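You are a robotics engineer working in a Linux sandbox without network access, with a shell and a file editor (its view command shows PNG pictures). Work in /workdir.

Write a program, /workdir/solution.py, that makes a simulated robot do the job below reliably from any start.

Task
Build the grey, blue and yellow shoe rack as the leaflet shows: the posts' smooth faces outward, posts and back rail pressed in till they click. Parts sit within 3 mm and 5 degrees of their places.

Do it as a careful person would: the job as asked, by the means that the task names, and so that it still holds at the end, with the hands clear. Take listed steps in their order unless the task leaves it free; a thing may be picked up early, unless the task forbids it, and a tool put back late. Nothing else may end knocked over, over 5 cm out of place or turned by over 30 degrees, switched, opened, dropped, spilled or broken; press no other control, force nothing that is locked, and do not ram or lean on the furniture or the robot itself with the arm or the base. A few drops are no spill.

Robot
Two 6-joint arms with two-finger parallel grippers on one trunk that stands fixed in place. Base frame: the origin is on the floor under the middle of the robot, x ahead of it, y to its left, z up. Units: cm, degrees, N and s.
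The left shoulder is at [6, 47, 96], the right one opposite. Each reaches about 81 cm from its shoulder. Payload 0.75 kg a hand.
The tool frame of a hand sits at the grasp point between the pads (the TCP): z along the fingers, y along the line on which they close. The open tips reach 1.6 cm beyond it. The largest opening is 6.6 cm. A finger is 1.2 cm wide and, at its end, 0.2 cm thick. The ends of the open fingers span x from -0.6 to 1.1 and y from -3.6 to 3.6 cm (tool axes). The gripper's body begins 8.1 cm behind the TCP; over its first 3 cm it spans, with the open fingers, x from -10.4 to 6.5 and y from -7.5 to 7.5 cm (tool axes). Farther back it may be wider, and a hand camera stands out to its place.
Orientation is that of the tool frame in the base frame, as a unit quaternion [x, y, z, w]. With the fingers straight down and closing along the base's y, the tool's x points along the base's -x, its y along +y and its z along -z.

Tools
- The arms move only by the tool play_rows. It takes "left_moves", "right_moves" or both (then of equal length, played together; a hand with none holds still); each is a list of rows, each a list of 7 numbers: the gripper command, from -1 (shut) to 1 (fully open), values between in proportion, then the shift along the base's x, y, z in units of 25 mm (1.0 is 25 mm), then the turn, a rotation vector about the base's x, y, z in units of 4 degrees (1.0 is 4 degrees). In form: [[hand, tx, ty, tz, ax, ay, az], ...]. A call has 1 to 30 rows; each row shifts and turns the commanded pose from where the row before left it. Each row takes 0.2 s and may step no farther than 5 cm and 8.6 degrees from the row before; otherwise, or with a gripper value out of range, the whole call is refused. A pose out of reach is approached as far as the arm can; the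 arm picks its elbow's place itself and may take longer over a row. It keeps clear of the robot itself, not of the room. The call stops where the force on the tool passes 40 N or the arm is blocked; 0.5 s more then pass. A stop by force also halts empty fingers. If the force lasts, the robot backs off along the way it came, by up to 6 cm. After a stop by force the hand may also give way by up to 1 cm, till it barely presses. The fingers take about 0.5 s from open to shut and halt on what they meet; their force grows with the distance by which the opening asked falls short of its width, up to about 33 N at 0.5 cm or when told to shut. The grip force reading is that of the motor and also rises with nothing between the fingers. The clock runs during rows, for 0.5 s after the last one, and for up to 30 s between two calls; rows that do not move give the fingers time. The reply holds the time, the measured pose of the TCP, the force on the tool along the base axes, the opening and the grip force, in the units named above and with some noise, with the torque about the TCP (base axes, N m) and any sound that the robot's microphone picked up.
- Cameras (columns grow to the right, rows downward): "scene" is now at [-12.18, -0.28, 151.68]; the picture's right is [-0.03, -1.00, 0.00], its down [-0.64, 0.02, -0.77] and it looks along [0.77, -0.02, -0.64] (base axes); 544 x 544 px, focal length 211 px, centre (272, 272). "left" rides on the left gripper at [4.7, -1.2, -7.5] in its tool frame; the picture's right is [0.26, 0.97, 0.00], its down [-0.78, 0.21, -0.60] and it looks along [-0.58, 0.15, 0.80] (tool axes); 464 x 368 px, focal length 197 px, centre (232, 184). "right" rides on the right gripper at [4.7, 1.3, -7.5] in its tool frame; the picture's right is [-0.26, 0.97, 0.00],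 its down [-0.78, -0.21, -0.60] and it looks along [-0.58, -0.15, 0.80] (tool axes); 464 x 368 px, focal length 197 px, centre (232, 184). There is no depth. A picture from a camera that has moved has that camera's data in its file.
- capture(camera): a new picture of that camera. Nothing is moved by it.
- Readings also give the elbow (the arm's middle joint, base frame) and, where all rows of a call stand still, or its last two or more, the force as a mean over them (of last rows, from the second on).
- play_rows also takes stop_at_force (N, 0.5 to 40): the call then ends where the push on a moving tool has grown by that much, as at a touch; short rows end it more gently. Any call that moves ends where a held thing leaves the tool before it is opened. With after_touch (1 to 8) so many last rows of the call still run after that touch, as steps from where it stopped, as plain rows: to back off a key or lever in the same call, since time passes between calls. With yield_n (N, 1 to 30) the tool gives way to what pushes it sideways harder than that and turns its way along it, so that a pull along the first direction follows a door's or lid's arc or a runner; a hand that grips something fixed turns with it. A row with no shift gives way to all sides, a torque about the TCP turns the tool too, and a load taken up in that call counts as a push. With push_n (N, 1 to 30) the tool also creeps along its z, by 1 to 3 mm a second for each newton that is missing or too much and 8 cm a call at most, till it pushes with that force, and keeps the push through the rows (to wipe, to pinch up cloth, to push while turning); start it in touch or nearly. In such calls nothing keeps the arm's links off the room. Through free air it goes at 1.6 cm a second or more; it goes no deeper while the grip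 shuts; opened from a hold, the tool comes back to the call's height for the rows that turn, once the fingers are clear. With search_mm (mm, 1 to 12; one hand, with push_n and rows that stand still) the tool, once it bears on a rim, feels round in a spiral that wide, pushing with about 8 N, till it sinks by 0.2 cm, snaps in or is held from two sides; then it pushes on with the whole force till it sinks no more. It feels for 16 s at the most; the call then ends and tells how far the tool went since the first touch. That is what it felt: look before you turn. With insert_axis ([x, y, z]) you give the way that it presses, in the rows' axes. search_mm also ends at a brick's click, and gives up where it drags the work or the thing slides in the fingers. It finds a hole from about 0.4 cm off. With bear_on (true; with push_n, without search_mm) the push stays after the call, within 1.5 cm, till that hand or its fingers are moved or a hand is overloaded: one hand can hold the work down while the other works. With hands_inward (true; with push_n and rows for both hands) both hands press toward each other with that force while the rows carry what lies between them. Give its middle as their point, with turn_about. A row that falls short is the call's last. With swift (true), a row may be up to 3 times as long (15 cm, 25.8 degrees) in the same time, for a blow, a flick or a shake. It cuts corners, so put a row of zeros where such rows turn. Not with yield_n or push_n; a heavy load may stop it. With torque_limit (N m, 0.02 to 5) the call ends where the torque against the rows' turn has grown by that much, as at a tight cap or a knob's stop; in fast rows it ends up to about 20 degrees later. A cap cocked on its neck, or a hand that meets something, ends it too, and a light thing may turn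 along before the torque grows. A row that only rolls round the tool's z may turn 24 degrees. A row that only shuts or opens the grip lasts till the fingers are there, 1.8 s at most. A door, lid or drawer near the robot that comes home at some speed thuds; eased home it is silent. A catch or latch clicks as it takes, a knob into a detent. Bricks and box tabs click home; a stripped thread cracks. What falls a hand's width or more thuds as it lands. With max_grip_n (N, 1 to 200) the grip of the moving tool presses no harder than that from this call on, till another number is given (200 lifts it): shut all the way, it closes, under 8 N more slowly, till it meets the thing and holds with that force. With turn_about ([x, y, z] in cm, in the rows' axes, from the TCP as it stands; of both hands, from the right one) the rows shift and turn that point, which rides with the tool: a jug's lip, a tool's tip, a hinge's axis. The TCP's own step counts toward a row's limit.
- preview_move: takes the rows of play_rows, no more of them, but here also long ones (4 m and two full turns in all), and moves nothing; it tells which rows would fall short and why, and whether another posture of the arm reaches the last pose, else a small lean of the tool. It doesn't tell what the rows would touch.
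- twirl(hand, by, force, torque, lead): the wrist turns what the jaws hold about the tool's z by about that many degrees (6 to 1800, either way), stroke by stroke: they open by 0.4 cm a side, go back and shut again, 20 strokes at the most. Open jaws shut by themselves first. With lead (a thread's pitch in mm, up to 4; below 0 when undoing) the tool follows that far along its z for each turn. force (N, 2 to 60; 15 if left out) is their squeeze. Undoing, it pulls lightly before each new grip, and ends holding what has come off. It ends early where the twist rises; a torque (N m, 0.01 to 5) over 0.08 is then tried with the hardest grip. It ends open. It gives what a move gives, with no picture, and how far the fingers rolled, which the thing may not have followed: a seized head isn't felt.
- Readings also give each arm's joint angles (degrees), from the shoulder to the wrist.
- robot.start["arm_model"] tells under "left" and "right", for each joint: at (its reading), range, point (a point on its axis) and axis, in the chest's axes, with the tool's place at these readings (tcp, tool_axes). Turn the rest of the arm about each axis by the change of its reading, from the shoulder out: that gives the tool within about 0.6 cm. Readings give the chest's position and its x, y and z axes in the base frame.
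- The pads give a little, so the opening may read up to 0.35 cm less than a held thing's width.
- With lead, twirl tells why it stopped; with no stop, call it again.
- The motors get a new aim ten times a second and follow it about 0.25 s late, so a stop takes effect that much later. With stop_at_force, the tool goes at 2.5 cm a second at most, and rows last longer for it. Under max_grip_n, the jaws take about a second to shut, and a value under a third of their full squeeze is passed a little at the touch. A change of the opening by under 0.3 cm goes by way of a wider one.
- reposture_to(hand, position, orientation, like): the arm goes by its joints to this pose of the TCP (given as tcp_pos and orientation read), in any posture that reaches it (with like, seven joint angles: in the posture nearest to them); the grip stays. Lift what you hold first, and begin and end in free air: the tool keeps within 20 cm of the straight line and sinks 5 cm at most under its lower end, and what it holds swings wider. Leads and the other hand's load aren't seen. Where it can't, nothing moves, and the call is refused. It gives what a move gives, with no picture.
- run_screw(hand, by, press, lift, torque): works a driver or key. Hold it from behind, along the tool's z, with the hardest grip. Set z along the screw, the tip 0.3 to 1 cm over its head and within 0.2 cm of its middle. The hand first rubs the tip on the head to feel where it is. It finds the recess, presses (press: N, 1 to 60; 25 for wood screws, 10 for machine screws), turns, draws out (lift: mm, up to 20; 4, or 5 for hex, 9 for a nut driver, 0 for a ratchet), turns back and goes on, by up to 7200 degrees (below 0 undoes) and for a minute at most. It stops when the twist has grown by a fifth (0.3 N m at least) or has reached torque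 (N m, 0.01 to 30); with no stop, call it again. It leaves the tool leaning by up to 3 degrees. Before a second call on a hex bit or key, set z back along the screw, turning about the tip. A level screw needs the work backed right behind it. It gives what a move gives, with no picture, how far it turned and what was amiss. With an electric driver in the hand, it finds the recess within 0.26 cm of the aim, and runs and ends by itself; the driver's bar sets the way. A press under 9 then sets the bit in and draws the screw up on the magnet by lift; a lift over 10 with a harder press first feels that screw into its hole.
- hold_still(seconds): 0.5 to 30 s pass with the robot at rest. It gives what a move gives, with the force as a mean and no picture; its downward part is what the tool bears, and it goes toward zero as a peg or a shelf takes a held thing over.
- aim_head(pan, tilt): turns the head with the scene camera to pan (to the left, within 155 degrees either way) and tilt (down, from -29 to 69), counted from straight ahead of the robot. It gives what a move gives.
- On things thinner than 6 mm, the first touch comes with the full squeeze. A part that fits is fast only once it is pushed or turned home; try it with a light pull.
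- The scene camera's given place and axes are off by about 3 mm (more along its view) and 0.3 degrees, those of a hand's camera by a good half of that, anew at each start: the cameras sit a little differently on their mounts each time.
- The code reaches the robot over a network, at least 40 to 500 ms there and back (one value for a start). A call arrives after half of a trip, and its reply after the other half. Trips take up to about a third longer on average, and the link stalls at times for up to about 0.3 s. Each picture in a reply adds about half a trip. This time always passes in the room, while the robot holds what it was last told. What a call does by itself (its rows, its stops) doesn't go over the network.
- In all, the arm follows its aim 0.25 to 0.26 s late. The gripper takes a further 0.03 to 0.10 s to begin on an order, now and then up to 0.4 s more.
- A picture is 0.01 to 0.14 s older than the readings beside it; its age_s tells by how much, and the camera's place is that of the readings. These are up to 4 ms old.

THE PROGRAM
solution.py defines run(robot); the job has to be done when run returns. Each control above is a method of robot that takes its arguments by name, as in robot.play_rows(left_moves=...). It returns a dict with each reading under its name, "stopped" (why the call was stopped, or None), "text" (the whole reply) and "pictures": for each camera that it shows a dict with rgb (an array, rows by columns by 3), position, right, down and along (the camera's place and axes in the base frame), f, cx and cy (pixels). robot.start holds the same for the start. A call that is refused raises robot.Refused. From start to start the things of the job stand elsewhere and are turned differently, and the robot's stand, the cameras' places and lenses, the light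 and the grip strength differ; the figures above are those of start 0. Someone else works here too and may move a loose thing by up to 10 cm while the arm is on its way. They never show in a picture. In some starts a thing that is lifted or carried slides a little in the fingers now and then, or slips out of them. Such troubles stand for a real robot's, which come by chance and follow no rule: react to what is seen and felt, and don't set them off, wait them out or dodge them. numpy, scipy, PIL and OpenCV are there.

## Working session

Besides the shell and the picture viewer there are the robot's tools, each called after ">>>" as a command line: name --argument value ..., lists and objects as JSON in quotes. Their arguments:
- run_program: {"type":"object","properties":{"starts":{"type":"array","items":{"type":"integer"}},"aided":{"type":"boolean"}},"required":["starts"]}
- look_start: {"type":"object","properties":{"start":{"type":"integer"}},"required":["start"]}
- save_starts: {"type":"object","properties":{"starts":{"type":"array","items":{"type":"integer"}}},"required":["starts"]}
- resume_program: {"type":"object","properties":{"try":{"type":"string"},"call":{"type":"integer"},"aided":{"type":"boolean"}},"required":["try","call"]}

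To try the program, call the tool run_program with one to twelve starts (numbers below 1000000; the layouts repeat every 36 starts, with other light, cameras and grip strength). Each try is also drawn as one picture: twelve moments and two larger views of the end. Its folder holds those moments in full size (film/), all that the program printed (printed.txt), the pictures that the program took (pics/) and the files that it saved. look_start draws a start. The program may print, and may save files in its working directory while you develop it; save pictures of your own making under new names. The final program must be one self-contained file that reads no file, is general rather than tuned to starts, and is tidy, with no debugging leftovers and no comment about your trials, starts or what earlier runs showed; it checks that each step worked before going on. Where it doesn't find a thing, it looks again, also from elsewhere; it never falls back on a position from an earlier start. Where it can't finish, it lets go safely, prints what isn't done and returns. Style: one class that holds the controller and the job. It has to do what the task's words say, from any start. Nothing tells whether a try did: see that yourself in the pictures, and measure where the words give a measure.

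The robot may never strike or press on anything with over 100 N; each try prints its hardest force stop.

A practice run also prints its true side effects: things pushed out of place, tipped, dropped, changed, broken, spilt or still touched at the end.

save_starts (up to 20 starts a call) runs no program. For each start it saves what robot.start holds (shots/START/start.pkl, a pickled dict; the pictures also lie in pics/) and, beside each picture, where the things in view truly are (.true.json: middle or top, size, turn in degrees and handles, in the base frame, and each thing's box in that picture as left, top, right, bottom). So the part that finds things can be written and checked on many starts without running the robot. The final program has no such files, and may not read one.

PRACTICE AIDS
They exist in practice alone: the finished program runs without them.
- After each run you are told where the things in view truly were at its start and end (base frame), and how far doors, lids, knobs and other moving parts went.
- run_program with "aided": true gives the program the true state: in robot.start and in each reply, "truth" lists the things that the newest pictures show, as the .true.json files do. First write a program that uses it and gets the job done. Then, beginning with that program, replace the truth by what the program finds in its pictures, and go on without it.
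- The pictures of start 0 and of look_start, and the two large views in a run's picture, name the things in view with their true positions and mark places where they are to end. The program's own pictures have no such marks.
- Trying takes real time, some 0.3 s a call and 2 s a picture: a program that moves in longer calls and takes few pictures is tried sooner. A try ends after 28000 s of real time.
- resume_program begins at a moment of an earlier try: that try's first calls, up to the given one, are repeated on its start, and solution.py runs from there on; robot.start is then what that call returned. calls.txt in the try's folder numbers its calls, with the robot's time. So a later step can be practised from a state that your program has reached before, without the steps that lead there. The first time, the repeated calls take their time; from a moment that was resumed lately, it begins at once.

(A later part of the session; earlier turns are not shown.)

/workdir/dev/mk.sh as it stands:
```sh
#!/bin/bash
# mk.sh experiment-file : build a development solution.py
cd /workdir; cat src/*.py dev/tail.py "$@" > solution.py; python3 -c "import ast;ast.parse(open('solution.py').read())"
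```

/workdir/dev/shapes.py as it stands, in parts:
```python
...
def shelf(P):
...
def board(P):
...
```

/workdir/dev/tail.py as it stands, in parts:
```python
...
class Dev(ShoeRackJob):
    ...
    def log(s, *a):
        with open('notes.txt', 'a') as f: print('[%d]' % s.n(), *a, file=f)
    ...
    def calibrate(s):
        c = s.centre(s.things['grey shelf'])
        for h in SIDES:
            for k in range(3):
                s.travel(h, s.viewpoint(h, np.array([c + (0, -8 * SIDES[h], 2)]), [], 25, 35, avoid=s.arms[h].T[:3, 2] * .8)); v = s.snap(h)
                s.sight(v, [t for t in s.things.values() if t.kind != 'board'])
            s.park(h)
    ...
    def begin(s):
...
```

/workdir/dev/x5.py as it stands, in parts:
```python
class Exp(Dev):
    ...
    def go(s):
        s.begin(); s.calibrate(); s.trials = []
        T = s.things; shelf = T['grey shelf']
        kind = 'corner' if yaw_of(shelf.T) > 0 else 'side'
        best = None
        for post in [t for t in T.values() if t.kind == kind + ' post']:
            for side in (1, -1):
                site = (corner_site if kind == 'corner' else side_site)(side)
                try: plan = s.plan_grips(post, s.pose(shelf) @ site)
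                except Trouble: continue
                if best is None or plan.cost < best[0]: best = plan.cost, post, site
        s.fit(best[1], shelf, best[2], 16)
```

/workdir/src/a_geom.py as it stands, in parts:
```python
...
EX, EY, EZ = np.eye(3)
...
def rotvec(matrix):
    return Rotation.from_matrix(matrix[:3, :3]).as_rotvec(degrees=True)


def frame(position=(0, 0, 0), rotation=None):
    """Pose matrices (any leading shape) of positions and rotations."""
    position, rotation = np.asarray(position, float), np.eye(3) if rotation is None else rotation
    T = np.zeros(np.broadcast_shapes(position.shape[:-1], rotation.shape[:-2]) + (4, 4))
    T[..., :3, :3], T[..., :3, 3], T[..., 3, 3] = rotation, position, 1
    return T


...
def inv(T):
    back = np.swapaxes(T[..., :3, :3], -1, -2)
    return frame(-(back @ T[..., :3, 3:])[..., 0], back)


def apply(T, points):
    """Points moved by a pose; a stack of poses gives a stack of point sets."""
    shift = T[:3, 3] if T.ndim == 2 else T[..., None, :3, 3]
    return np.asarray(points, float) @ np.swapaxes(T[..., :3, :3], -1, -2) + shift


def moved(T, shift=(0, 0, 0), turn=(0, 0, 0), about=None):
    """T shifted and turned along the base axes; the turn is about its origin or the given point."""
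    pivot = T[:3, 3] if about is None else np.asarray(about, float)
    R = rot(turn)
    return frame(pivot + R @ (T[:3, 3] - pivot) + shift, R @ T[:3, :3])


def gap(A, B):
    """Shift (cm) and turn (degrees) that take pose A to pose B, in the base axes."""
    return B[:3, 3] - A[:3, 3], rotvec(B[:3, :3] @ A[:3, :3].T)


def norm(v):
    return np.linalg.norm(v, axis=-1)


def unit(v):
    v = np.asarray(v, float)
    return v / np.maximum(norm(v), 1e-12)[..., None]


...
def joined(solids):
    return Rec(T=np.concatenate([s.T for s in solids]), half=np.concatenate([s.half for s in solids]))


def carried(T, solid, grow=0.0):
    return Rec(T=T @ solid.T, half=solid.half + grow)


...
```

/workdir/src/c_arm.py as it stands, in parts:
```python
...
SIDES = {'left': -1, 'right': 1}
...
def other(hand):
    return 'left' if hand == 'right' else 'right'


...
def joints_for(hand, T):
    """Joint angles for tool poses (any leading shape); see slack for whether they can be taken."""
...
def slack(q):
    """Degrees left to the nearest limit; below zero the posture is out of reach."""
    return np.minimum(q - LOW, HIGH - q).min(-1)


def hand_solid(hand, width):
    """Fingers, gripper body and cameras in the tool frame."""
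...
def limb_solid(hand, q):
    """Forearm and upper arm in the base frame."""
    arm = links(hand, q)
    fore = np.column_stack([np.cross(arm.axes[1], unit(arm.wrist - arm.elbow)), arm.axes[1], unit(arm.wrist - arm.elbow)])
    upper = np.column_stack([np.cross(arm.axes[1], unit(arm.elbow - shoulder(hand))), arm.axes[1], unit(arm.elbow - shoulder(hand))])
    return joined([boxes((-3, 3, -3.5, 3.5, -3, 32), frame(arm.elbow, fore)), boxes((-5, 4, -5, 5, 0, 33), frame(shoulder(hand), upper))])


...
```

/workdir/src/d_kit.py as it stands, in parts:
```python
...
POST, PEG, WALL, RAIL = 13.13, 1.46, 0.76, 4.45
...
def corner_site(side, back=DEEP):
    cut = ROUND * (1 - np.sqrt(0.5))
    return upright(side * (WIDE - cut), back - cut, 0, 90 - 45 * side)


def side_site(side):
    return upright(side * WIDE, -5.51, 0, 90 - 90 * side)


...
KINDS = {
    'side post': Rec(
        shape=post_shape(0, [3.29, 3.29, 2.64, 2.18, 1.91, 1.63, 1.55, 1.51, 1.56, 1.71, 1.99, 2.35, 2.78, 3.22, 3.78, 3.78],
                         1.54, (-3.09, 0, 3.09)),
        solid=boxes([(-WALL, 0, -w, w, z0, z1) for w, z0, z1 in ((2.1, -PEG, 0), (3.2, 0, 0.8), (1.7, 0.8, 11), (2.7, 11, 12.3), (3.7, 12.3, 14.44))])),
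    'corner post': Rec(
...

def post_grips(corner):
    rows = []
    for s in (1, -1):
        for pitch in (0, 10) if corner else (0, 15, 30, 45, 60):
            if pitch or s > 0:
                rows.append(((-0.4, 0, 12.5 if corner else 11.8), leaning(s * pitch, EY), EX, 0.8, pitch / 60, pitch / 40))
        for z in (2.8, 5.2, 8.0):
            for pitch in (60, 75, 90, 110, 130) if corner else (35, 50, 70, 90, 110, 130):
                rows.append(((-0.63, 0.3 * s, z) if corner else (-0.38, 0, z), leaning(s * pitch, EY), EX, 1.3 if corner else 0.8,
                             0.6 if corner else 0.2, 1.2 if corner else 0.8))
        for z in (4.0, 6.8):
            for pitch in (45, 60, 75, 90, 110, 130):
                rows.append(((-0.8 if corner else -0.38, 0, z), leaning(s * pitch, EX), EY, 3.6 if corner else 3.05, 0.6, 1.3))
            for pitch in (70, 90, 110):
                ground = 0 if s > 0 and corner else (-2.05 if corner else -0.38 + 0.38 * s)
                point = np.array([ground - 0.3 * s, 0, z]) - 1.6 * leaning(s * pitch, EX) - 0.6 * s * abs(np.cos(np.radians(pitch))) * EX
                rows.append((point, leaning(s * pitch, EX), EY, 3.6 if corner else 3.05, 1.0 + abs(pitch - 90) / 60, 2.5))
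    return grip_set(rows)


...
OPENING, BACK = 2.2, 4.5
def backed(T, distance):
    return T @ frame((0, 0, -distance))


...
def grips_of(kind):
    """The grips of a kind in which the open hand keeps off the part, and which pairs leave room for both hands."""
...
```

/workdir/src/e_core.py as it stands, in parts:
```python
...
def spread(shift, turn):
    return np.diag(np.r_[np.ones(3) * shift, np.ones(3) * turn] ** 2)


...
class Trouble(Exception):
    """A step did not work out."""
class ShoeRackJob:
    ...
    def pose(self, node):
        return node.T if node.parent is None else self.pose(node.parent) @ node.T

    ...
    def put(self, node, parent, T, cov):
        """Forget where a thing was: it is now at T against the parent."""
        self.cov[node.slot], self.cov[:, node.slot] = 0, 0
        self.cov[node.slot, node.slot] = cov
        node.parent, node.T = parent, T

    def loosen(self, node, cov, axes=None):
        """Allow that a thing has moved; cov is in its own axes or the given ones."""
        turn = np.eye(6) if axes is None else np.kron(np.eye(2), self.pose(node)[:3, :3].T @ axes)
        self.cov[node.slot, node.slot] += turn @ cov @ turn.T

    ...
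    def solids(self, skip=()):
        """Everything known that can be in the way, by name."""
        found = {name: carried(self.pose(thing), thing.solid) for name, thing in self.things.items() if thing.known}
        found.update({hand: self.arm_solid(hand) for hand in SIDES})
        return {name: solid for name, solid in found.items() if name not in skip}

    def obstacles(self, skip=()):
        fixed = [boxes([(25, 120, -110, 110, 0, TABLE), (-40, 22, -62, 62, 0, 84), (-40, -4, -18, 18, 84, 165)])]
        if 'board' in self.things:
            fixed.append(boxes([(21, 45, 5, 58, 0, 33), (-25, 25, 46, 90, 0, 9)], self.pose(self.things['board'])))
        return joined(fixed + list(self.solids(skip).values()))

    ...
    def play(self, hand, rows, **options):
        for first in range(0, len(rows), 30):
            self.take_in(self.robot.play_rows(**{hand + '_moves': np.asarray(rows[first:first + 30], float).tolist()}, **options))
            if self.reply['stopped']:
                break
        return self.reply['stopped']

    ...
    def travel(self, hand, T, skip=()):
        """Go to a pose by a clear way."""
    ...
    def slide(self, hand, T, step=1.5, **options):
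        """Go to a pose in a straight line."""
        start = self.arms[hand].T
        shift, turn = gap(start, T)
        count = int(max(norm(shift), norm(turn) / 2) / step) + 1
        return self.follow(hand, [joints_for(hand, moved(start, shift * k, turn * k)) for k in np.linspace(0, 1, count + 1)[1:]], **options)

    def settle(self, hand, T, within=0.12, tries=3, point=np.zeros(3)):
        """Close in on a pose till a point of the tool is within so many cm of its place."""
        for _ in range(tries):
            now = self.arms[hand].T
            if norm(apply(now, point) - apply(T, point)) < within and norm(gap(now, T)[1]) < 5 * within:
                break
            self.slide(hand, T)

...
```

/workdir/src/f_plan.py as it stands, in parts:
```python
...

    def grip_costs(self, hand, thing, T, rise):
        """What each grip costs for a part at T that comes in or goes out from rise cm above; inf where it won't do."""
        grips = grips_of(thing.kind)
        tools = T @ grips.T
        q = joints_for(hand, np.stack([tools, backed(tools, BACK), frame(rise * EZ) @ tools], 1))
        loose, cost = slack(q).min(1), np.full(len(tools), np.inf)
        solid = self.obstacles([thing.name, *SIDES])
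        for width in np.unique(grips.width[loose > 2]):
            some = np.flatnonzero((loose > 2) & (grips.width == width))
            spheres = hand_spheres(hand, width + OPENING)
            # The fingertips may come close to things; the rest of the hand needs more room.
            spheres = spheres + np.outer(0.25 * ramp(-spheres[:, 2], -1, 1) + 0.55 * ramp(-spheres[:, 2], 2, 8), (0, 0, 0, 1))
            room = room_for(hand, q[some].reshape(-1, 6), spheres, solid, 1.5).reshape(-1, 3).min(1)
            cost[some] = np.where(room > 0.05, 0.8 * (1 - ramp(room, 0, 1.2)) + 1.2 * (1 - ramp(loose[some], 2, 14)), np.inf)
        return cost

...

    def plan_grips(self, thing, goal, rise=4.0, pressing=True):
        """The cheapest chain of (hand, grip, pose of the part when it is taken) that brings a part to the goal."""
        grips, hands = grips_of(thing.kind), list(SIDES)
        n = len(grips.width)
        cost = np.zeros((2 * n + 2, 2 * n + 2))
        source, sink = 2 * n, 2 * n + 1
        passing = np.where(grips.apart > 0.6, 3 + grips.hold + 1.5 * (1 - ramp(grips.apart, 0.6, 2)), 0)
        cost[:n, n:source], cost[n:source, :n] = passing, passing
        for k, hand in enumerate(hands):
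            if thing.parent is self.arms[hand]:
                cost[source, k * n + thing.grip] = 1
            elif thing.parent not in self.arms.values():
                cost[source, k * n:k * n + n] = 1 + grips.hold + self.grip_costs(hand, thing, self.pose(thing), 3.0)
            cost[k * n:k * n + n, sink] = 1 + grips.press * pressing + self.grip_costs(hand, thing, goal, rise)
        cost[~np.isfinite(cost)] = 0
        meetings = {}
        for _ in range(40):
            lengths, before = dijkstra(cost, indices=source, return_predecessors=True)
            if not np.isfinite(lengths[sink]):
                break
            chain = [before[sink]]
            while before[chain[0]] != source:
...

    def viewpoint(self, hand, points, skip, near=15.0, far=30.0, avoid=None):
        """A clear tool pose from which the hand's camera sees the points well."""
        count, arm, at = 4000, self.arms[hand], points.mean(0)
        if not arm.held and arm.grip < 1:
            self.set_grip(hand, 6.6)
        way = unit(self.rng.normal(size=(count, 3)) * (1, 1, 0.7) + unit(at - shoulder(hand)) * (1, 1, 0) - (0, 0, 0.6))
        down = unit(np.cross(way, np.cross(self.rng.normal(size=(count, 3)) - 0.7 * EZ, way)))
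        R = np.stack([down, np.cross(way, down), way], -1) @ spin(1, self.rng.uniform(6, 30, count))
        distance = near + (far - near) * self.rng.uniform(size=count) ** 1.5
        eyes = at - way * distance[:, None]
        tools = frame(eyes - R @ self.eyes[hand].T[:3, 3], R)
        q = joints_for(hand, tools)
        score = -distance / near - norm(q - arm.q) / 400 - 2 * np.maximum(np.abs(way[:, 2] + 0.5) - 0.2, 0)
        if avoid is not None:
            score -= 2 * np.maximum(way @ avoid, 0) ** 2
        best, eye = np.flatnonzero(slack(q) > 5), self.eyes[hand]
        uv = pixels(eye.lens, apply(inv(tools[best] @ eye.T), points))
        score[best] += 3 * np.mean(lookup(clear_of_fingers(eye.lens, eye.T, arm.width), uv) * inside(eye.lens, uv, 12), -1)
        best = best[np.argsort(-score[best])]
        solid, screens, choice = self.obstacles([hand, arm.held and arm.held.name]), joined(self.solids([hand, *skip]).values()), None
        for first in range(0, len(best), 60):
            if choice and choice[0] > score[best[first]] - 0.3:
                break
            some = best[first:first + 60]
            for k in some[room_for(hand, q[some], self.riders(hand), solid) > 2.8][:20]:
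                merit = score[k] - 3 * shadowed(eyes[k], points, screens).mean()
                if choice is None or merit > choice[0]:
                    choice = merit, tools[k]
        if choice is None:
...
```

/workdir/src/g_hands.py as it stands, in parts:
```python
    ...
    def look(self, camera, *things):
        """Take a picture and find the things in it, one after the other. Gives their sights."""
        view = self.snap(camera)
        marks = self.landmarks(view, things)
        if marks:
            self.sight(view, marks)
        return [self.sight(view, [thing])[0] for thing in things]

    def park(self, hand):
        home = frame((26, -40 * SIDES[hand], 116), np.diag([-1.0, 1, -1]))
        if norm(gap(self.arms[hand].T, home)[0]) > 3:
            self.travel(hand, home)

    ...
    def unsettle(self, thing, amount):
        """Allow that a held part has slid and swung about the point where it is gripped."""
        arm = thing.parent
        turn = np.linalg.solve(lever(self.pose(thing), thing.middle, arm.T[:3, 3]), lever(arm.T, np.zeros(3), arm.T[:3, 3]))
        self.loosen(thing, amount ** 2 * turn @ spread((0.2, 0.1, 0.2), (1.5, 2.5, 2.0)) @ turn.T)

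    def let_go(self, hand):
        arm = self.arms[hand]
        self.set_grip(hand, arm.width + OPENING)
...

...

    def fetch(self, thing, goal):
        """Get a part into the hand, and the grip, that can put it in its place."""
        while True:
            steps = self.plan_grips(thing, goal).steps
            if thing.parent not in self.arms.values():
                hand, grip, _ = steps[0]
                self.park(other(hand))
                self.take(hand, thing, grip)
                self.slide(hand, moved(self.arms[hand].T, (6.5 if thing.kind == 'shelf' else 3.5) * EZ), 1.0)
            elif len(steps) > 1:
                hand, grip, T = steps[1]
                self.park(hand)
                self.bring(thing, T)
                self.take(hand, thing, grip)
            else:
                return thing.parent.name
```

```bash
cd /workdir; python3 - <<'E'
import re
p='src/d_kit.py'; s=open(p).read()
s=s.replace("((2.1, -PEG, 0), (3.2, 0, 0.8), (1.7, 0.8, 11), (2.7, 11, 12.3), (3.7, 12.3, 14.44))","((2.1, -PEG, 11), (3.2, 0, 0.8), (2.7, 11, 12.3), (3.7, 12.3, 14.44))")
s=s.replace("EY, 3.6 if corner else 3.05, 0.6, 1.3))","EY, across, 0.6, 1.3))").replace("EY, 3.6 if corner else 3.05, 1.0 + abs(pitch - 90) / 60, 2.5))","EY, across, (1.0 if corner else 3.0) + abs(pitch - 90) / 60, 2.5))")
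s=s.replace("def post_grips(corner):\n    rows = []","def post_grips(corner):\n    rows, across = [], 3.6 if corner else 4.2")
open(p,'w').write(s)
p='src/f_plan.py'; s=open(p).read()
s=s.replace('''    def grip_costs(self, hand, thing, T, rise):
        """What each grip costs for a part at T that comes in or goes out from rise cm above; inf where it won't do."""
        grips = grips_of(thing.kind)
        tools = T @ grips.T
        q = joints_for(hand, np.stack([tools, backed(tools, BACK), frame(rise * EZ) @ tools], 1))''','''    def grip_costs(self, hand, thing, poses):
        """What each grip costs for a part that rests at the first pose and is held at the others; inf where it won't do."""
        grips = grips_of(thing.kind)
        tools = np.array(poses) @ grips.T[:, None]
        q = joints_for(hand, np.concatenate([tools, backed(tools[:, :1], BACK)], 1))''')
s=s.replace("solid, 1.5).reshape(-1, 3).min(1)","solid, 1.5).reshape(len(some), -1).min(1)")
s=s.replace("def plan_grips(self, thing, goal, rise=4.0, pressing=True):","def plan_grips(self, thing, goals, pressing=True):").replace("that brings a part to the goal.","that brings a part to its goal poses.")
s=s.replace("self.grip_costs(hand, thing, self.pose(thing), 3.0)","self.grip_costs(hand, thing, [self.pose(thing), frame(3 * EZ) @ self.pose(thing)])").replace("self.grip_costs(hand, thing, goal, rise)","self.grip_costs(hand, thing, goals)")
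s=s.replace("near=15.0, far=30.0, avoid=None):","near=15.0, far=30.0, avoid=None, keep_off=()):")
s=s.replace("score -= 2 * np.maximum(way @ avoid, 0) ** 2","score -= 3 * (way @ avoid) ** 2").replace("np.abs(way[:, 2] + 0.5) - 0.2, 0)","np.abs(way[:, 2] + 0.55) - 0.15, 0)")
s=s.replace("""        solid, screens, choice = self.obstacles([hand, arm.held and arm.held.name]), joined(self.solids([hand, *skip]).values()), None
""","""        solid = joined([self.obstacles([hand, arm.held and arm.held.name]), *keep_off])
        screens, choice = joined(self.solids([hand, *skip]).values()), None
""")
open(p,'w').write(s)
p='src/g_hands.py'; s=open(p).read()
s=s.replace("def fetch(self, thing, goal):","def fetch(self, thing, goals):").replace("self.plan_grips(thing, goal).steps","self.plan_grips(thing, goals).steps")
s=s.replace("spread((0.2, 0.1, 0.2), (1.5, 2.5, 2.0))","spread((0.12, 0.05, 0.12), (1.5, 3.0, 2.0))")
open(p,'w').write(s)
E
cat > src/h_fit.py <<'E'

    # ------------------------------------------------------------ fitting parts

    def watch(self, hand, points, things, keep_off=()):
        """Look at things from a new side of the points."""
        before = unit(points.mean(0) - self.pose(self.eyes[hand])[:3, 3])
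        self.travel(hand, self.viewpoint(hand, points, [thing.name for thing in things], 17, 30, before, keep_off))
        return self.look(hand, *things)

    def shaken(self, amount):
        """Allow that the rack has slid on the board."""
        self.loosen(self.things['grey shelf'], amount ** 2 * spread((1, 1, 0), (0, 0, 3)))

    def push(self, hand, rows, force, **options):
        """Play rows (shift in cm, turn in degrees) while pressing down. Tells whether a click was heard."""
        grip = self.arms[hand].grip
        self.play(hand, [np.r_[grip, np.divide(row, (2.5, 2.5, 2.5, 4, 4, 4))] for row in rows], push_n=force, insert_axis=[0, 0, -1], **options)
        return 'snap' in (self.reply.get('heard') or '')

    def press_in(self, part, base, site):
        """Lean a held part, draw it over the shelf till a peg's corner catches in its hole, then right it and press."""
        arm = part.parent
        hand, eye = arm.name, other(arm.name)
        place = lambda: self.pose(base) @ site
        entry = max(KINDS[part.kind].entries, key=lambda e: slack(joints_for(hand, place() @ leant(e, 0) @ inv(part.T))))
        aim = lambda height: frame(-bias) @ place() @ leant(entry, height) @ inv(part.T)
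        miss = lambda: apply(self.pose(part), entry.tip) - apply(place() @ leant(entry, 0), entry.tip)
        bias, points = np.zeros(3), apply(place(), KINDS[part.kind].telling)
        final = place() @ inv(part.T)
        keep_off = [carried(final, hand_solid(hand, arm.width)), limb_solid(hand, joints_for(hand, final))]
        self.park(eye)
        self.travel(hand, aim(2.0))
        self.watch(eye, points, [base, part], keep_off)
        for attempt in range(15):
            self.slide(hand, aim(0.9))
            if attempt % 3 == 0:
                self.watch(eye, points, [base, part], keep_off)
            else:
                self.look(eye, base, part)
            self.settle(hand, aim(0.4), 0.15, 2, apply(part.T, entry.tip))
            self.slide(hand, aim(-0.15), 0.2)
            landed = miss() * (1, 1, 0)
            self.log('landed', attempt, place()[:3, :3].T @ miss(), 'bias', place()[:3, :3].T @ bias)
            bias = bias + 0.5 * landed
            if norm(landed) > 0.35:
                continue
            way, (_, turn) = place()[:3, :3] @ entry.way, gap(self.pose(part), place())
            rows = [np.r_[((LEAD + 0.5) * way - landed) / 11, 0, 0, 0]] * 11 + [np.r_[0.01 * way, turn / 10]] * 10 + [np.zeros(6)] * 4
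            clicked = self.push(hand, rows, 3, turn_about=(apply(self.pose(part), entry.tip) - arm.T[:3, 3]).tolist())
            self.shaken(0.5)
            self.unsettle(part, 0.7)
            self.look(eye, base, part)
            off = inv(place()) @ self.pose(part)
            self.log('drawn', clicked, apply(off, entry.tip) - entry.tip, rotvec(off))
            if not clicked and off[2, 3] < PEG - 0.35 and norm(off[:2, 3]) < 0.45:
                clicked = self.push(hand, [np.r_[0, 0, 0, gap(self.pose(part), place())[1] / 4]] * 4 + [np.zeros(6)] * 6, 12,
                                    turn_about=(self.pose(part)[:3, 3] - arm.T[:3, 3]).tolist())
                self.log('pressed', clicked)
                self.shaken(0.3)
            if clicked:
                return
            self.slide(hand, moved(arm.T, (PEG + 0.9 - off[2, 3]) * EZ), 0.5)
            self.unsettle(part, 0.7)
        raise Trouble(f'the {part.name} does not go in')

    def mount(self, part, base, site):
        goal = self.pose(base) @ site
        hand = self.fetch(part, [goal, *[goal @ leant(entry, 2.0) for entry in KINDS[part.kind].entries[:1]]])
        self.press_in(part, base, site)
        self.put(part, base, site, spread(0.02, 0.1))
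        self.let_go(hand)
        self.shaken(0.3)
        self.look(other(hand), base, part)
E
cat >> src/d_kit.py <<'E'


def entry_of(kind, way, lean):
    """How a part goes into its holes: it leans and is drawn along the way, with the tip of a peg lowest."""
    pegs = KINDS[kind].shape.V[KINDS[kind].shape.V[:, 2] < -1]
    lowest = pegs @ lean > (pegs @ lean).max() - 0.02
    return Rec(way=unit(way), turn=np.cross(EZ, lean), tip=pegs[lowest].mean(0))


def leant(entry, height):
    """Pose against its place of a part about to enter, with the tip at that height over the shelf."""
    return moved(np.eye(4), (PEG + height) * EZ - LEAD * entry.way, entry.turn, entry.tip)


LEAD = 0.4
KINDS['corner post'].entries = [entry_of('corner post', (-1, 0, 0), (-12, 0, 0))]
KINDS['side post'].entries = [entry_of('side post', (-1, s, 0), (-10, 9 * s, 0)) for s in (1, -1)]
KINDS['rail'].entries = [entry_of('rail', (s, -1, 0), (3 * s, -10, 0)) for s in (1, -1)]
for name in ('corner post', 'side post'):
    KINDS[name].telling = [(-0.5, y, z) for y in (-1.6, 1.6) for z in (0.3, 0.3, 2, 2, 5, 9)]
KINDS['rail'].telling = [(x, y, z) for x, y in ((-12, -3), (-9, 0), (9, 0), (12, -3)) for z in (0.3, 3)]
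E
cat > dev/x6.py <<'E'
class Exp(Dev):
    def go(s):
        s.begin(); s.calibrate()
        T = s.things; shelf = T['grey shelf']
        for name, site in [('grey corner post 1', corner_site(1)), ('grey corner post 2', corner_site(-1)), ('grey side post 1', side_site(1)), ('grey side post 2', side_site(-1))]:
            s.mount(T[name], shelf, site); s.log('MOUNTED', name)
        for h in SIDES: s.park(h)
        s.log('state', {n: (t.parent and t.parent.name) for n, t in T.items()})
E
dev/mk.sh dev/x6.py; OMP_NUM_THREADS=1 timeout 300 python3 dev/fake.py 3; tail -3 /tmp/fake/notes.txt
```

```text
Traceback (most recent call last):
  File "solution.py", line 1467, in run
    job.go()
    ~~~~~~^^
  File "solution.py", line 1476, in go
    s.mount(T[name], shelf, site); s.log('MOUNTED', name)
    ~~~~~~~^^^^^^^^^^^^^^^^^^^^^^
  File "solution.py", line 1332, in mount
    self.press_in(part, base, site)
    ~~~~~~~~~~~~~^^^^^^^^^^^^^^^^^^
  File "solution.py", line 1327, in press_in
    raise Trouble(f'the {part.name} does not go in')
Trouble: the grey corner post 1 does not go in

cpu 11 s, 147 calls, time 210
[144] landed 14 [-0.   -0.04 -1.4 ] bias [ 0.28  0.59 -0.  ]
[146] look left grey shelf n104 s0.26 d[1.3, 2.7, -0.3, 0.2, 0.2, 4.5] grey corner post 1 n63 s0.27 d[0.8, -1.3, 1.9, -4.0, -9.8, -2.0]
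[146] drawn False [-3.61 -0.34  0.21] [ 0.06  0.16 -0.07]
```

>>> run_program --starts '[3,23,30,20]' --aided true

```text
start 3: the program ran to its end; ended at 586 s after 278 calls; force stops 0; side effects: none; picture: runs/019_start3/film.png
truly, at the start (base frame, cm): grey rack shelf middle [45.0, -10.0, 75.7], turned 84.0 degrees; grey corner post middle [34.1, -32.2, 83.1], turned -89.0 degrees; grey corner post middle [34.3, -41.2, 83.1], turned -89.0 degrees; grey side post middle [34.1, 9.6, 83.1], turned -89.0 degrees; grey side post middle [33.9, 18.6, 83.1], turned -89.0 degrees; blue rack shelf middle [40.2, 28.9, 88.0], turned 1.0 degrees; blue corner post middle [45.1, -32.0, 83.1], turned -89.0 degrees; blue corner post middle [45.3, -41.0, 83.1], turned -89.0 degrees; blue side post middle [45.1, 9.9, 83.1], turned -89.0 degrees; blue side post middle [44.9, 18.9, 83.1], turned -89.0 degrees; yellow rack shelf middle [42.1, -52.1, 88.0], turned 1.0 degrees; yellow back rail middle [55.9, -37.8, 77.9], turned -89.0 degrees; rack parts board middle [45.1, -11.5, 76.9], turned -89.0 degrees; green football shirt middle [39.6, 44.7, 77.0], its own corners (two of the hem, then the upper outer ends) [[36.1, 45.8, 74.1], [37.1, 51.6, 74.2], [35.2, 47.9, 76.3], [43.1, 44.7, 74.1]], the middle of its top edge [43.0, 51.1, 74.2], 21% lying open
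truly, at the end (base frame, cm): grey rack shelf middle [44.6, -11.4, 75.7], turned 83.0 degrees; grey corner post middle [35.3, 0.2, 83.1], turned 82.0 degrees; grey corner post middle [32.6, -20.1, 83.1], turned 175.0 degrees; grey side post middle [51.6, 0.0, 83.1], turned 82.0 degrees; grey side post middle [48.4, -24.1, 83.1], turned -97.0 degrees; blue rack shelf middle [40.2, 28.9, 88.0], turned 1.0 degrees; blue corner post middle [45.1, -32.0, 83.1], turned -89.0 degrees; blue corner post middle [45.3, -41.0, 83.1], turned -89.0 degrees; blue side post middle [45.1, 9.9, 83.1], turned -89.0 degrees; blue side post middle [44.9, 18.8, 83.1], turned -89.0 degrees; yellow rack shelf middle [42.1, -52.1, 88.0], turned 1.0 degrees; yellow back rail middle [55.9, -37.8, 77.9], turned -89.0 degrees; green football shirt middle [39.6, 44.7, 77.0], its own corners (two of the hem, then the upper outer ends) [[36.1, 45.8, 74.1], [37.1, 51.6, 74.2], [35.2, 47.9, 76.3], [43.1, 44.7, 74.1]], the middle of its top edge [43.0, 51.1, 74.2], 21% lying open
cpu 20 s, 278 calls, time 586

start 23: the program ran to its end; ended at 52 s after 22 calls; force stops 0; side effects: none; picture: runs/019_start23/film.png
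truly, at the start (base frame, cm): grey rack shelf middle [54.0, -9.4, 75.7], turned 92.0 degrees; grey corner post middle [33.9, -32.4, 83.1], turned -90.0 degrees; grey corner post middle [33.9, -41.4, 83.1], turned -90.0 degrees; grey side post middle [35.0, 9.4, 83.1], turned -90.0 degrees; grey side post middle [35.0, 18.4, 83.1], turned -90.0 degrees; blue rack shelf middle [41.5, 28.5, 88.0], turned 0.0 degrees; blue corner post middle [44.9, -32.4, 83.1], turned -90.0 degrees; blue corner post middle [26.4, -44.4, 75.9], turned 0.0 degrees; blue side post middle [46.0, 9.4, 83.1], turned -90.0 degrees; blue side post middle [46.0, 18.4, 83.1], turned -90.0 degrees; yellow rack shelf middle [41.5, -52.5, 88.0], turned 0.0 degrees; yellow back rail middle [55.7, -38.5, 77.9], turned -90.0 degrees; rack parts board middle [45.5, -12.0, 76.9], turned -90.0 degrees
truly, at the end (base frame, cm): grey rack shelf middle [54.0, -9.4, 75.7], turned 92.0 degrees; grey corner post middle [33.9, -32.4, 83.1], turned -90.0 degrees; grey corner post middle [33.9, -41.4, 83.1], turned -90.0 degrees; grey side post middle [35.0, 9.4, 83.1], turned -90.0 degrees; grey side post middle [35.0, 18.4, 83.1], turned -90.0 degrees; blue rack shelf middle [41.5, 28.5, 88.0], turned 0.0 degrees; blue corner post middle [44.9, -32.4, 83.1], turned -90.0 degrees; blue corner post middle [26.4, -44.4, 75.9], turned 0.0 degrees; blue side post middle [46.0, 9.4, 83.1], turned -90.0 degrees; blue side post middle [46.0, 18.4, 83.1], turned -90.0 degrees; yellow rack shelf middle [41.5, -52.5, 88.0], turned 0.0 degrees; yellow back rail middle [55.7, -38.5, 77.9], turned -90.0 degrees; green football shirt middle [39.6, 44.7, 77.0], its own corners (two of the hem, then the upper outer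 ends) [[36.1, 45.8, 74.1], [37.1, 51.6, 74.2], [35.2, 47.9, 76.3], [43.1, 44.7, 74.1]], the middle of its top edge [43.0, 51.1, 74.2], 21% lying open
Traceback (most recent call last):
  File "solution.py", line 1467, in run
    job.go()
    ~~~~~~^^
  File "solution.py", line 1476, in go
    s.mount(T[name], shelf, site); s.log('MOUNTED', name)
    ~~~~~~~^^^^^^^^^^^^^^^^^^^^^^
  File "solution.py", line 1331, in mount
    hand = self.fetch(part, [goal, *[goal @ leant(entry, 2.0) for entry in KINDS[part.kind].entries[:1]]])
  File "solution.py", line 1251, in fetch
    steps = self.plan_grips(thing, goals).steps
            ~~~~~~~~~~~~~~~^^^^^^^^^^^^^^
  File "solution.py", line 1150, in plan_grips
    raise Trouble(f'no grip takes the {thing.name} to its place')
<run_path>.Trouble: no grip takes the grey corner post 1 to its place

cpu 3 s, 22 calls, time 52

start 30: the program ran to its end; ended at 708 s after 309 calls; force stops 0; side effects: none; picture: runs/019_start30/film.png
truly, at the start (base frame, cm): grey rack shelf middle [41.2, -8.6, 75.7], turned 90.0 degrees; grey corner post middle [36.6, -30.5, 83.1], turned -89.0 degrees; grey corner post middle [36.8, -39.5, 83.1], turned -89.0 degrees; grey side post middle [36.7, 11.3, 83.1], turned -89.0 degrees; grey side post middle [36.5, 20.3, 83.1], turned -89.0 degrees; blue rack shelf middle [42.7, 30.6, 88.0], turned 1.0 degrees; blue corner post middle [42.6, -19.9, 78.5], turned 14.0 degrees; blue corner post middle [47.8, -39.2, 83.1], turned -89.0 degrees; blue side post middle [47.7, 11.6, 83.1], turned -89.0 degrees; blue side post middle [47.5, 20.6, 83.1], turned -89.0 degrees; yellow rack shelf middle [44.7, -50.4, 88.0], turned 1.0 degrees; yellow back rail middle [58.5,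 -36.0, 77.9], turned -89.0 degrees; rack parts board middle [47.7, -9.8, 76.9], turned -89.0 degrees; green football shirt middle [39.6, 44.7, 77.0], its own corners (two of the hem, then the upper outer ends) [[36.1, 45.8, 74.1], [37.1, 51.6, 74.2], [35.2, 47.9, 76.3], [43.1, 44.7, 74.1]], the middle of its top edge [43.0, 51.0, 74.2], 21% lying open
truly, at the end (base frame, cm): grey rack shelf middle [37.3, -9.8, 75.7], turned 83.0 degrees; grey corner post middle [27.7, 1.7, 83.1], turned 83.0 degrees; grey corner post middle [25.3, -18.7, 83.1], turned 175.0 degrees; grey side post middle [44.0, 1.6, 83.1], turned 83.0 degrees; grey side post middle [41.2, -22.5, 83.1], turned -96.0 degrees; blue rack shelf middle [42.7, 30.6, 88.0], turned 1.0 degrees; blue corner post middle [35.7, -21.7, 78.5], turned 4.0 degrees; blue corner post middle [47.8, -39.2, 83.1], turned -89.0 degrees; blue side post middle [47.7, 11.6, 83.1], turned -89.0 degrees; blue side post middle [47.5, 20.6, 83.1], turned -89.0 degrees; yellow rack shelf middle [44.7, -50.4, 88.0], turned 1.0 degrees; yellow back rail middle [58.5, -36.0, 77.9], turned -89.0 degrees; green football shirt middle [39.6, 44.7, 77.0], its own corners (two of the hem, then the upper outer ends) [[36.1, 45.8, 74.1], [37.1, 51.6, 74.2], [35.2, 47.9, 76.3], [43.1, 44.7, 74.1]], the middle of its top edge [43.0, 51.0, 74.2], 21% lying open
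cpu 24 s, 309 calls, time 708

start 20: the program ran to its end; ended at 147 s after 65 calls; force stops 0; side effects: gr post0 back left is still touched; picture: runs/019_start20/film.png
truly, at the start (base frame, cm): grey rack shelf middle [41.3, -8.3, 75.7], turned 91.0 degrees; grey corner post middle [35.1, -29.3, 83.1], turned -92.0 degrees; grey corner post middle [34.8, -38.3, 83.1], turned -92.0 degrees; grey side post middle [37.6, 12.4, 83.1], turned -92.0 degrees; grey side post middle [37.9, 21.4, 83.1], turned -92.0 degrees; blue rack shelf middle [44.7, 31.3, 88.0], turned -2.0 degrees; blue corner post middle [43.0, -23.6, 76.8], turned -90.0 degrees; blue corner post middle [46.5, -39.0, 78.5], turned 12.0 degrees; blue side post middle [48.6, 12.1, 83.1], turned -92.0 degrees; blue side post middle [48.9, 21.1, 83.1], turned -92.0 degrees; yellow rack shelf middle [42.0, -49.6, 88.0], turned -2.0 degrees; yellow back rail middle [63.8, -40.2, 76.7], turned 92.0 degrees; rack parts board middle [47.3, -9.3, 76.9], turned -92.0 degrees
truly, at the end (base frame, cm): grey rack shelf middle [41.3, -8.6, 75.7], turned 91.0 degrees; grey corner post middle [30.3, 1.4, 83.1], turned 91.0 degrees; grey corner post middle [31.7, -18.1, 85.1], turned -171.0 degrees; grey side post middle [37.6, 12.4, 83.1], turned -92.0 degrees; grey side post middle [37.9, 21.4, 83.1], turned -92.0 degrees; blue rack shelf middle [44.7, 31.3, 88.0], turned -2.0 degrees; blue corner post middle [43.0, -23.9, 76.8], turned -90.0 degrees; blue corner post middle [46.5, -39.0, 78.5], turned 12.0 degrees; blue side post middle [48.6, 12.1, 83.1], turned -92.0 degrees; blue side post middle [48.9, 21.1, 83.1], turned -92.0 degrees; yellow rack shelf middle [42.0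, -49.6, 88.0], turned -2.0 degrees; yellow back rail middle [63.8, -40.2, 76.7], turned 92.0 degrees; rack parts board middle [47.3, -9.3, 76.9], turned -92.0 degrees
Traceback (most recent call last):
  File "solution.py", line 1467, in run
    job.go()
    ~~~~~~^^
  File "solution.py", line 1476, in go
    s.mount(T[name], shelf, site); s.log('MOUNTED', name)
    ~~~~~~~^^^^^^^^^^^^^^^^^^^^^^
  File "solution.py", line 1332, in mount
    self.press_in(part, base, site)
    ~~~~~~~~~~~~~^^^^^^^^^^^^^^^^^^
  File "solution.py", line 1300, in press_in
    self.watch(eye, points, [base, part], keep_off)
    ~~~~~~~~~~^^^^^^^^^^^^^^^^^^^^^^^^^^^^^^^^^^^^^
  File "solution.py", line 1270, in watch
    self.travel(hand, self.viewpoint(hand, points, [thing.name for thing in things], 17, 30, before, keep_off))
    ~~~~~~~~~~~^^^^^^^^^^^^^^^^^^^^^^^^^^^^^^^^^^^^^^^^^^^^^^^^^^^^^^^^^^^^^^^^^^^^^^^^^^^^^^^^^^^^^^^^^^^^^^^^
  File "solution.py", line 1046, in travel
    raise Trouble(f'no way for the {hand} arm')
<run_path>.Trouble: no way for the left arm

cpu 9 s, 65 calls, time 146
```

```bash
cd /workdir; for r in runs/019_*; do echo $r; grep -v look $r/notes.txt | grep -v 'play.*None $' | sed 's/{.*}//' | cut -c1-130; done
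```

```text
runs/019_start20
[21] take right grey corner post 1 [-0.4  0.  12.5] [ 0.  0. -1.] 0.8
[27]   width 0.69
[38] landed 0 [ 0.04 -0.15  0.05] bias [0. 0. 0.]
[40] drawn False [-1.35 -0.8   1.69] [-1.62  3.21  3.5 ]
[45] landed 1 [-0.14  0.14 -0.04] bias [ 0.02 -0.07  0.  ]
[46] play right  None heard: snap
[47] drawn True [ 0.61 -0.13  0.09] [-0.86 -0.59  1.53]
[50] MOUNTED grey corner post 1
[51] take right grey corner post 2 [-0.4  0.  12.5] [ 0.  0. -1.] 0.8
[60]   width 0.71
runs/019_start23
runs/019_start3
[22] take right grey corner post 1 [-0.4  0.  12.5] [-0.   -0.17 -0.98] 0.8
[30]   width 0.51
[40] landed 0 [-0.06  0.04 -0.01] bias [0. 0. 0.]
[41] play right  None heard: snap
[42] drawn True [ 0.12 -0.09  0.04] [ 0.03 -0.5  -0.19]
[45] MOUNTED grey corner post 1
[46] take right grey corner post 2 [-0.4  0.  12.5] [ 0.  0. -1.] 0.8
[52]   width 0.75
[61] landed 0 [-0.12  0.08 -0.17] bias [0. 0. 0.]
[62] play right  None heard: snap
[63] drawn True [ 0.06  0.06 -0.02] [ 0.19 -0.19  0.7 ]
[66] MOUNTED grey corner post 2
[67] take left grey side post 1 [-0.4  0.  11.8] [ 0.    0.71 -0.71] 0.8
[76]   width 0.69
[79] take right grey side post 1 [-0.38  0.    6.8 ] [ 0.97  0.   -0.26] 4.2
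[90]   width 3.97
[100] landed 0 [ 0.17 -0.08  0.02] bias [0. 0. 0.]
[102] drawn False [-0.12 -0.07  1.51] [-0.98 -1.69 -0.62]
[107] landed 1 [0.01 0.01 0.05] bias [ 0.08 -0.04  0.  ]
[109] drawn False [ 0.01 -0.07  1.51] [-1.41 -1.46  0.35]
[114] landed 2 [-0.03 -0.    0.06] bias [ 0.09 -0.03  0.  ]
[116] drawn False [-0.09 -0.13  1.51] [-0.58 -1.58  0.16]
[123] landed 3 [-0.01  0.07 -0.03] bias [ 0.08 -0.04  0.  ]
[125] drawn False [ 1.27 -0.51  1.44] [-1.36 -4.53 -0.41]
[130] landed 4 [-0.11 -0.    0.05] bias [0.07 0.   0.  ]
[132] drawn False [ 0.19 -0.34  1.47] [-1.22 -3.16 -0.36]
[137] landed 5 [ 0.03 -0.07  0.04] bias [0.02 0.   0.  ]
[139] drawn False [ 0.2  -0.06  1.44] [-0.98 -3.14 -0.77]
[147] landed 6 [-0.09 -0.01 -0.08] bias [ 0.03 -0.03  0.  ]
[149] drawn False [-1.19 -0.79  1.4 ] [-0.64 -1.48 -1.47]
[154] landed 7 [ 0.13 -0.    0.07] bias [-0.01 -0.04  0.  ]
[156] drawn False [ 1.65  0.82 -0.06] [-0.81 -1.29  0.31]
[162] landed 8 [-0.07  0.03 -0.05] bias [ 0.05 -0.04  0.  ]
[164] drawn False [ 0.44 -0.28  1.44] [-0.62 -1.98 -0.55]
[171] landed 9 [ 0.02 -0.15  0.16] bias [ 0.02 -0.02  0.  ]
[173] drawn False [-0.27 -0.48  1.48] [-1.14 -2.24  0.29]
[179] landed 10 [ 0.02 -0.16  0.36] bias [ 0.03 -0.1   0.  ]
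[181] drawn False [-0.28 -0.06  1.42] [-0.39 -0.49  0.2 ]
[187] landed 11 [ 0.1  -0.08  0.14] bias [ 0.04 -0.18  0.  ]
[189] drawn False [ 0.6  -0.11  1.4 ] [-0.61 -4.67  0.15]
[196] landed 12 [-0.07  0.26 -0.04] bias [ 0.08 -0.22  0.  ]
[198] drawn False [ 1.28 -0.23  1.38] [-1.99 -0.77  0.3 ]
[204] landed 13 [ 0.13 -0.24  0.1 ] bias [ 0.05 -0.09  0.  ]
[206] drawn False [-1.21 -0.46  1.42] [-0.59 -2.61 -1.46]
[211] landed 14 [-0.08  0.22 -0.06] bias [ 0.12 -0.21  0.  ]
[212] play right  None heard: snap
[213] drawn True [-0.06 -0.15 -0.  ] [-0.77 -0.91  0.71]
[216] MOUNTED grey side post 1
[217] take left grey side post 2 [-0.4  0.  11.8] [ 0.  0. -1.] 0.8
[224]   width 0.67
[226] take right grey side post 2 [-0.38  0.    2.8 ] [ 0.   -0.77  0.64] 0.8
[236]   width 0.64
[238] take left grey side post 2 [-0.38  0.    6.8 ] [-1. -0. -0.] 4.2
[247]   width 4.13
[249] take right grey side post 2 [-0.4  0.  11.8] [ 0.    0.26 -0.97] 0.8
[260]   width 0.65
[271] landed 0 [-0.06  0.19 -0.04] bias [0. 0. 0.]
[272] play right  None heard: snap
[273] drawn True [ 0.13 -0.03 -0.02] [ 0.15 -0.4   0.34]
[276] MOUNTED grey side post 2
[278] state 
runs/019_start30
[21] take right grey corner post 1 [-0.4  0.  12.5] [-0.   -0.17 -0.98] 0.8
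[27]   width 0.51
[36] landed 0 [-0.03 -0.26 -0.03] bias [0. 0. 0.]
[38] drawn False [-0.26 -0.67  1.39] [-1.54 -1.33 -0.59]
[44] landed 1 [ 0.18 -0.06  0.09] bias [-0.01 -0.13 -0.  ]
[45] play right  None heard: snap
[46] drawn True [ 0.22 -0.12 -0.04] [-1.15 -0.89 -1.11]
[49] MOUNTED grey corner post 1
[50] take right grey corner post 2 [-0.4  0.  12.5] [ 0.  0. -1.] 0.8
[56]   width 0.75
[66] landed 0 [-0.18 -0.    0.  ] bias [0. 0. 0.]
[68] drawn False [-0.32  0.09  1.41] [-0.13 -1.33  0.94]
[74] landed 1 [-0.05 -0.06 -0.01] bias [-0.09 -0.   -0.  ]
[76] drawn False [-0.05 -0.04  1.37] [-0.22 -2.21  0.73]
[81] landed 2 [-0.04 -0.05 -0.08] bias [-0.12 -0.03 -0.  ]
[82] play right  None heard: snap
[83] drawn True [ 0.12  0.01 -0.07] [ 0.27 -0.61 -0.85]
[86] MOUNTED grey corner post 2
[87] take left grey side post 1 [-0.4  0.  11.8] [ 0.    0.71 -0.71] 0.8
[95]   width 0.65
[98] take right grey side post 1 [-0.38  0.    6.8 ] [ 0.97  0.   -0.26] 4.2
[109]   width 3.96
[119] landed 0 [ 0.14 -0.27  0.28] bias [0. 0. 0.]
[121] drawn False [0.53 0.03 0.37] [-1.07 -1.15  0.44]
[127] landed 1 [-0.02 -0.05  0.19] bias [ 0.07 -0.13 -0.  ]
[129] drawn False [ 0.63 -0.46  1.62] [-1.63 -3.29 -0.76]
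[135] landed 2 [-0.01  0.01  0.25] bias [ 0.06 -0.16 -0.  ]
[137] drawn False [ 0.06 -0.15  1.62] [-1.58 -1.95  0.01]
[144] landed 3 [ 0.09  0.26 -0.01] bias [ 0.05 -0.15 -0.  ]
[146] drawn False [-0.13 -0.26  1.49] [-1.24 -1.88 -0.27]
[152] landed 4 [-0.02  0.04 -0.01] bias [ 0.1  -0.03  0.  ]
[154] drawn False [-0.17  0.2   0.02] [-0.68 -1.52 -0.6 ]
[155] pressed False
[161] landed 5 [-0.16 -0.06 -0.07] bias [ 0.09 -0.    0.  ]
[163] drawn False [-0.   -0.31 -0.29] [-1.83 -2.04 -0.36]
[164] pressed False
[171] landed 6 [0.13 0.11 0.02] bias [ 0.01 -0.03 -0.  ]
[173] drawn False [ 0.3  -0.13  1.42] [-1.31 -2.85  0.16]
[179] landed 7 [-0.03 -0.19  0.36] bias [0.08 0.02 0.  ]
[181] drawn False [ 0.34 -0.54  1.37] [-1.39 -3.04 -0.27]
[187] landed 8 [ 0.02 -0.01  0.15] bias [ 0.07 -0.07 -0.  ]
[189] drawn False [-0.02 -0.25  1.45] [-1.17 -1.84 -0.08]
[195] landed 9 [-0.01  0.03  0.02] bias [ 0.08 -0.07 -0.  ]
[197] drawn False [ 0.81 -0.22  1.38] [-0.45 -2.02  0.  ]
[203] landed 10 [-0.13 -0.08 -0.13] bias [ 0.07 -0.06 -0.  ]
[204] play right  None heard: snap
[205] drawn True [ 0.07 -0.07 -0.01] [-0.41  0.08 -0.28]
[208] MOUNTED grey side post 1
[209] take left grey side post 2 [-0.4  0.  11.8] [ 0.  0. -1.] 0.8
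[215]   width 0.65
[217] take right grey side post 2 [-0.38  0.    2.8 ] [ 0.   -0.77  0.64] 0.8
[226]   width 0.6
[228] take left grey side post 2 [-0.38  0.    6.8 ] [-1. -0. -0.] 4.2
[237]   width 4.05
[239] take right grey side post 2 [-0.4  0.  11.8] [ 0.  0. -1.] 0.8
[249]   width 0.62
[260] landed 0 [-0.01 -0.1  -0.07] bias [0. 0. 0.]
[262] drawn False [ 0.17 -0.14  0.66] [-0.19 -0.65  0.  ]
[263] pressed False
[268] landed 1 [ 0.07  0.05 -0.05] bias [-0.   -0.05  0.  ]
[270] drawn False [ 0.14 -0.17  0.68] [-0.36 -0.09  0.45]
[271] pressed False
[276] landed 2 [-0.    0.07 -0.07] bias [ 0.03 -0.02  0.  ]
[278] drawn False [ 0.09 -0.23  0.7 ] [-0.9 -0.2 -0.2]
[279] pressed False
[285] landed 3 [-0.02 -0.21 -0.21] bias [ 0.03  0.01 -0.  ]
[287] drawn False [ 0.01 -0.09  0.71] [ 0.33 -1.57 -0.13]
[288] pressed False
[294] landed 4 [ 0.01  0.24 -0.08] bias [ 0.02 -0.09  0.  ]
[296] drawn False [-0.08  0.17  1.45] [ 0.46 -0.61 -0.34]
[301] landed 5 [-0.14  0.14 -0.07] bias [ 0.02  0.03 -0.  ]
[303] drawn False [0.01 0.07 0.07] [ 0.67 -0.4   0.8 ]
[304] play right  None heard: snap
[304] pressed True
[307] MOUNTED grey side post 2
[309] state grep: runs/019_start23/notes.txt: No such file or directory
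```

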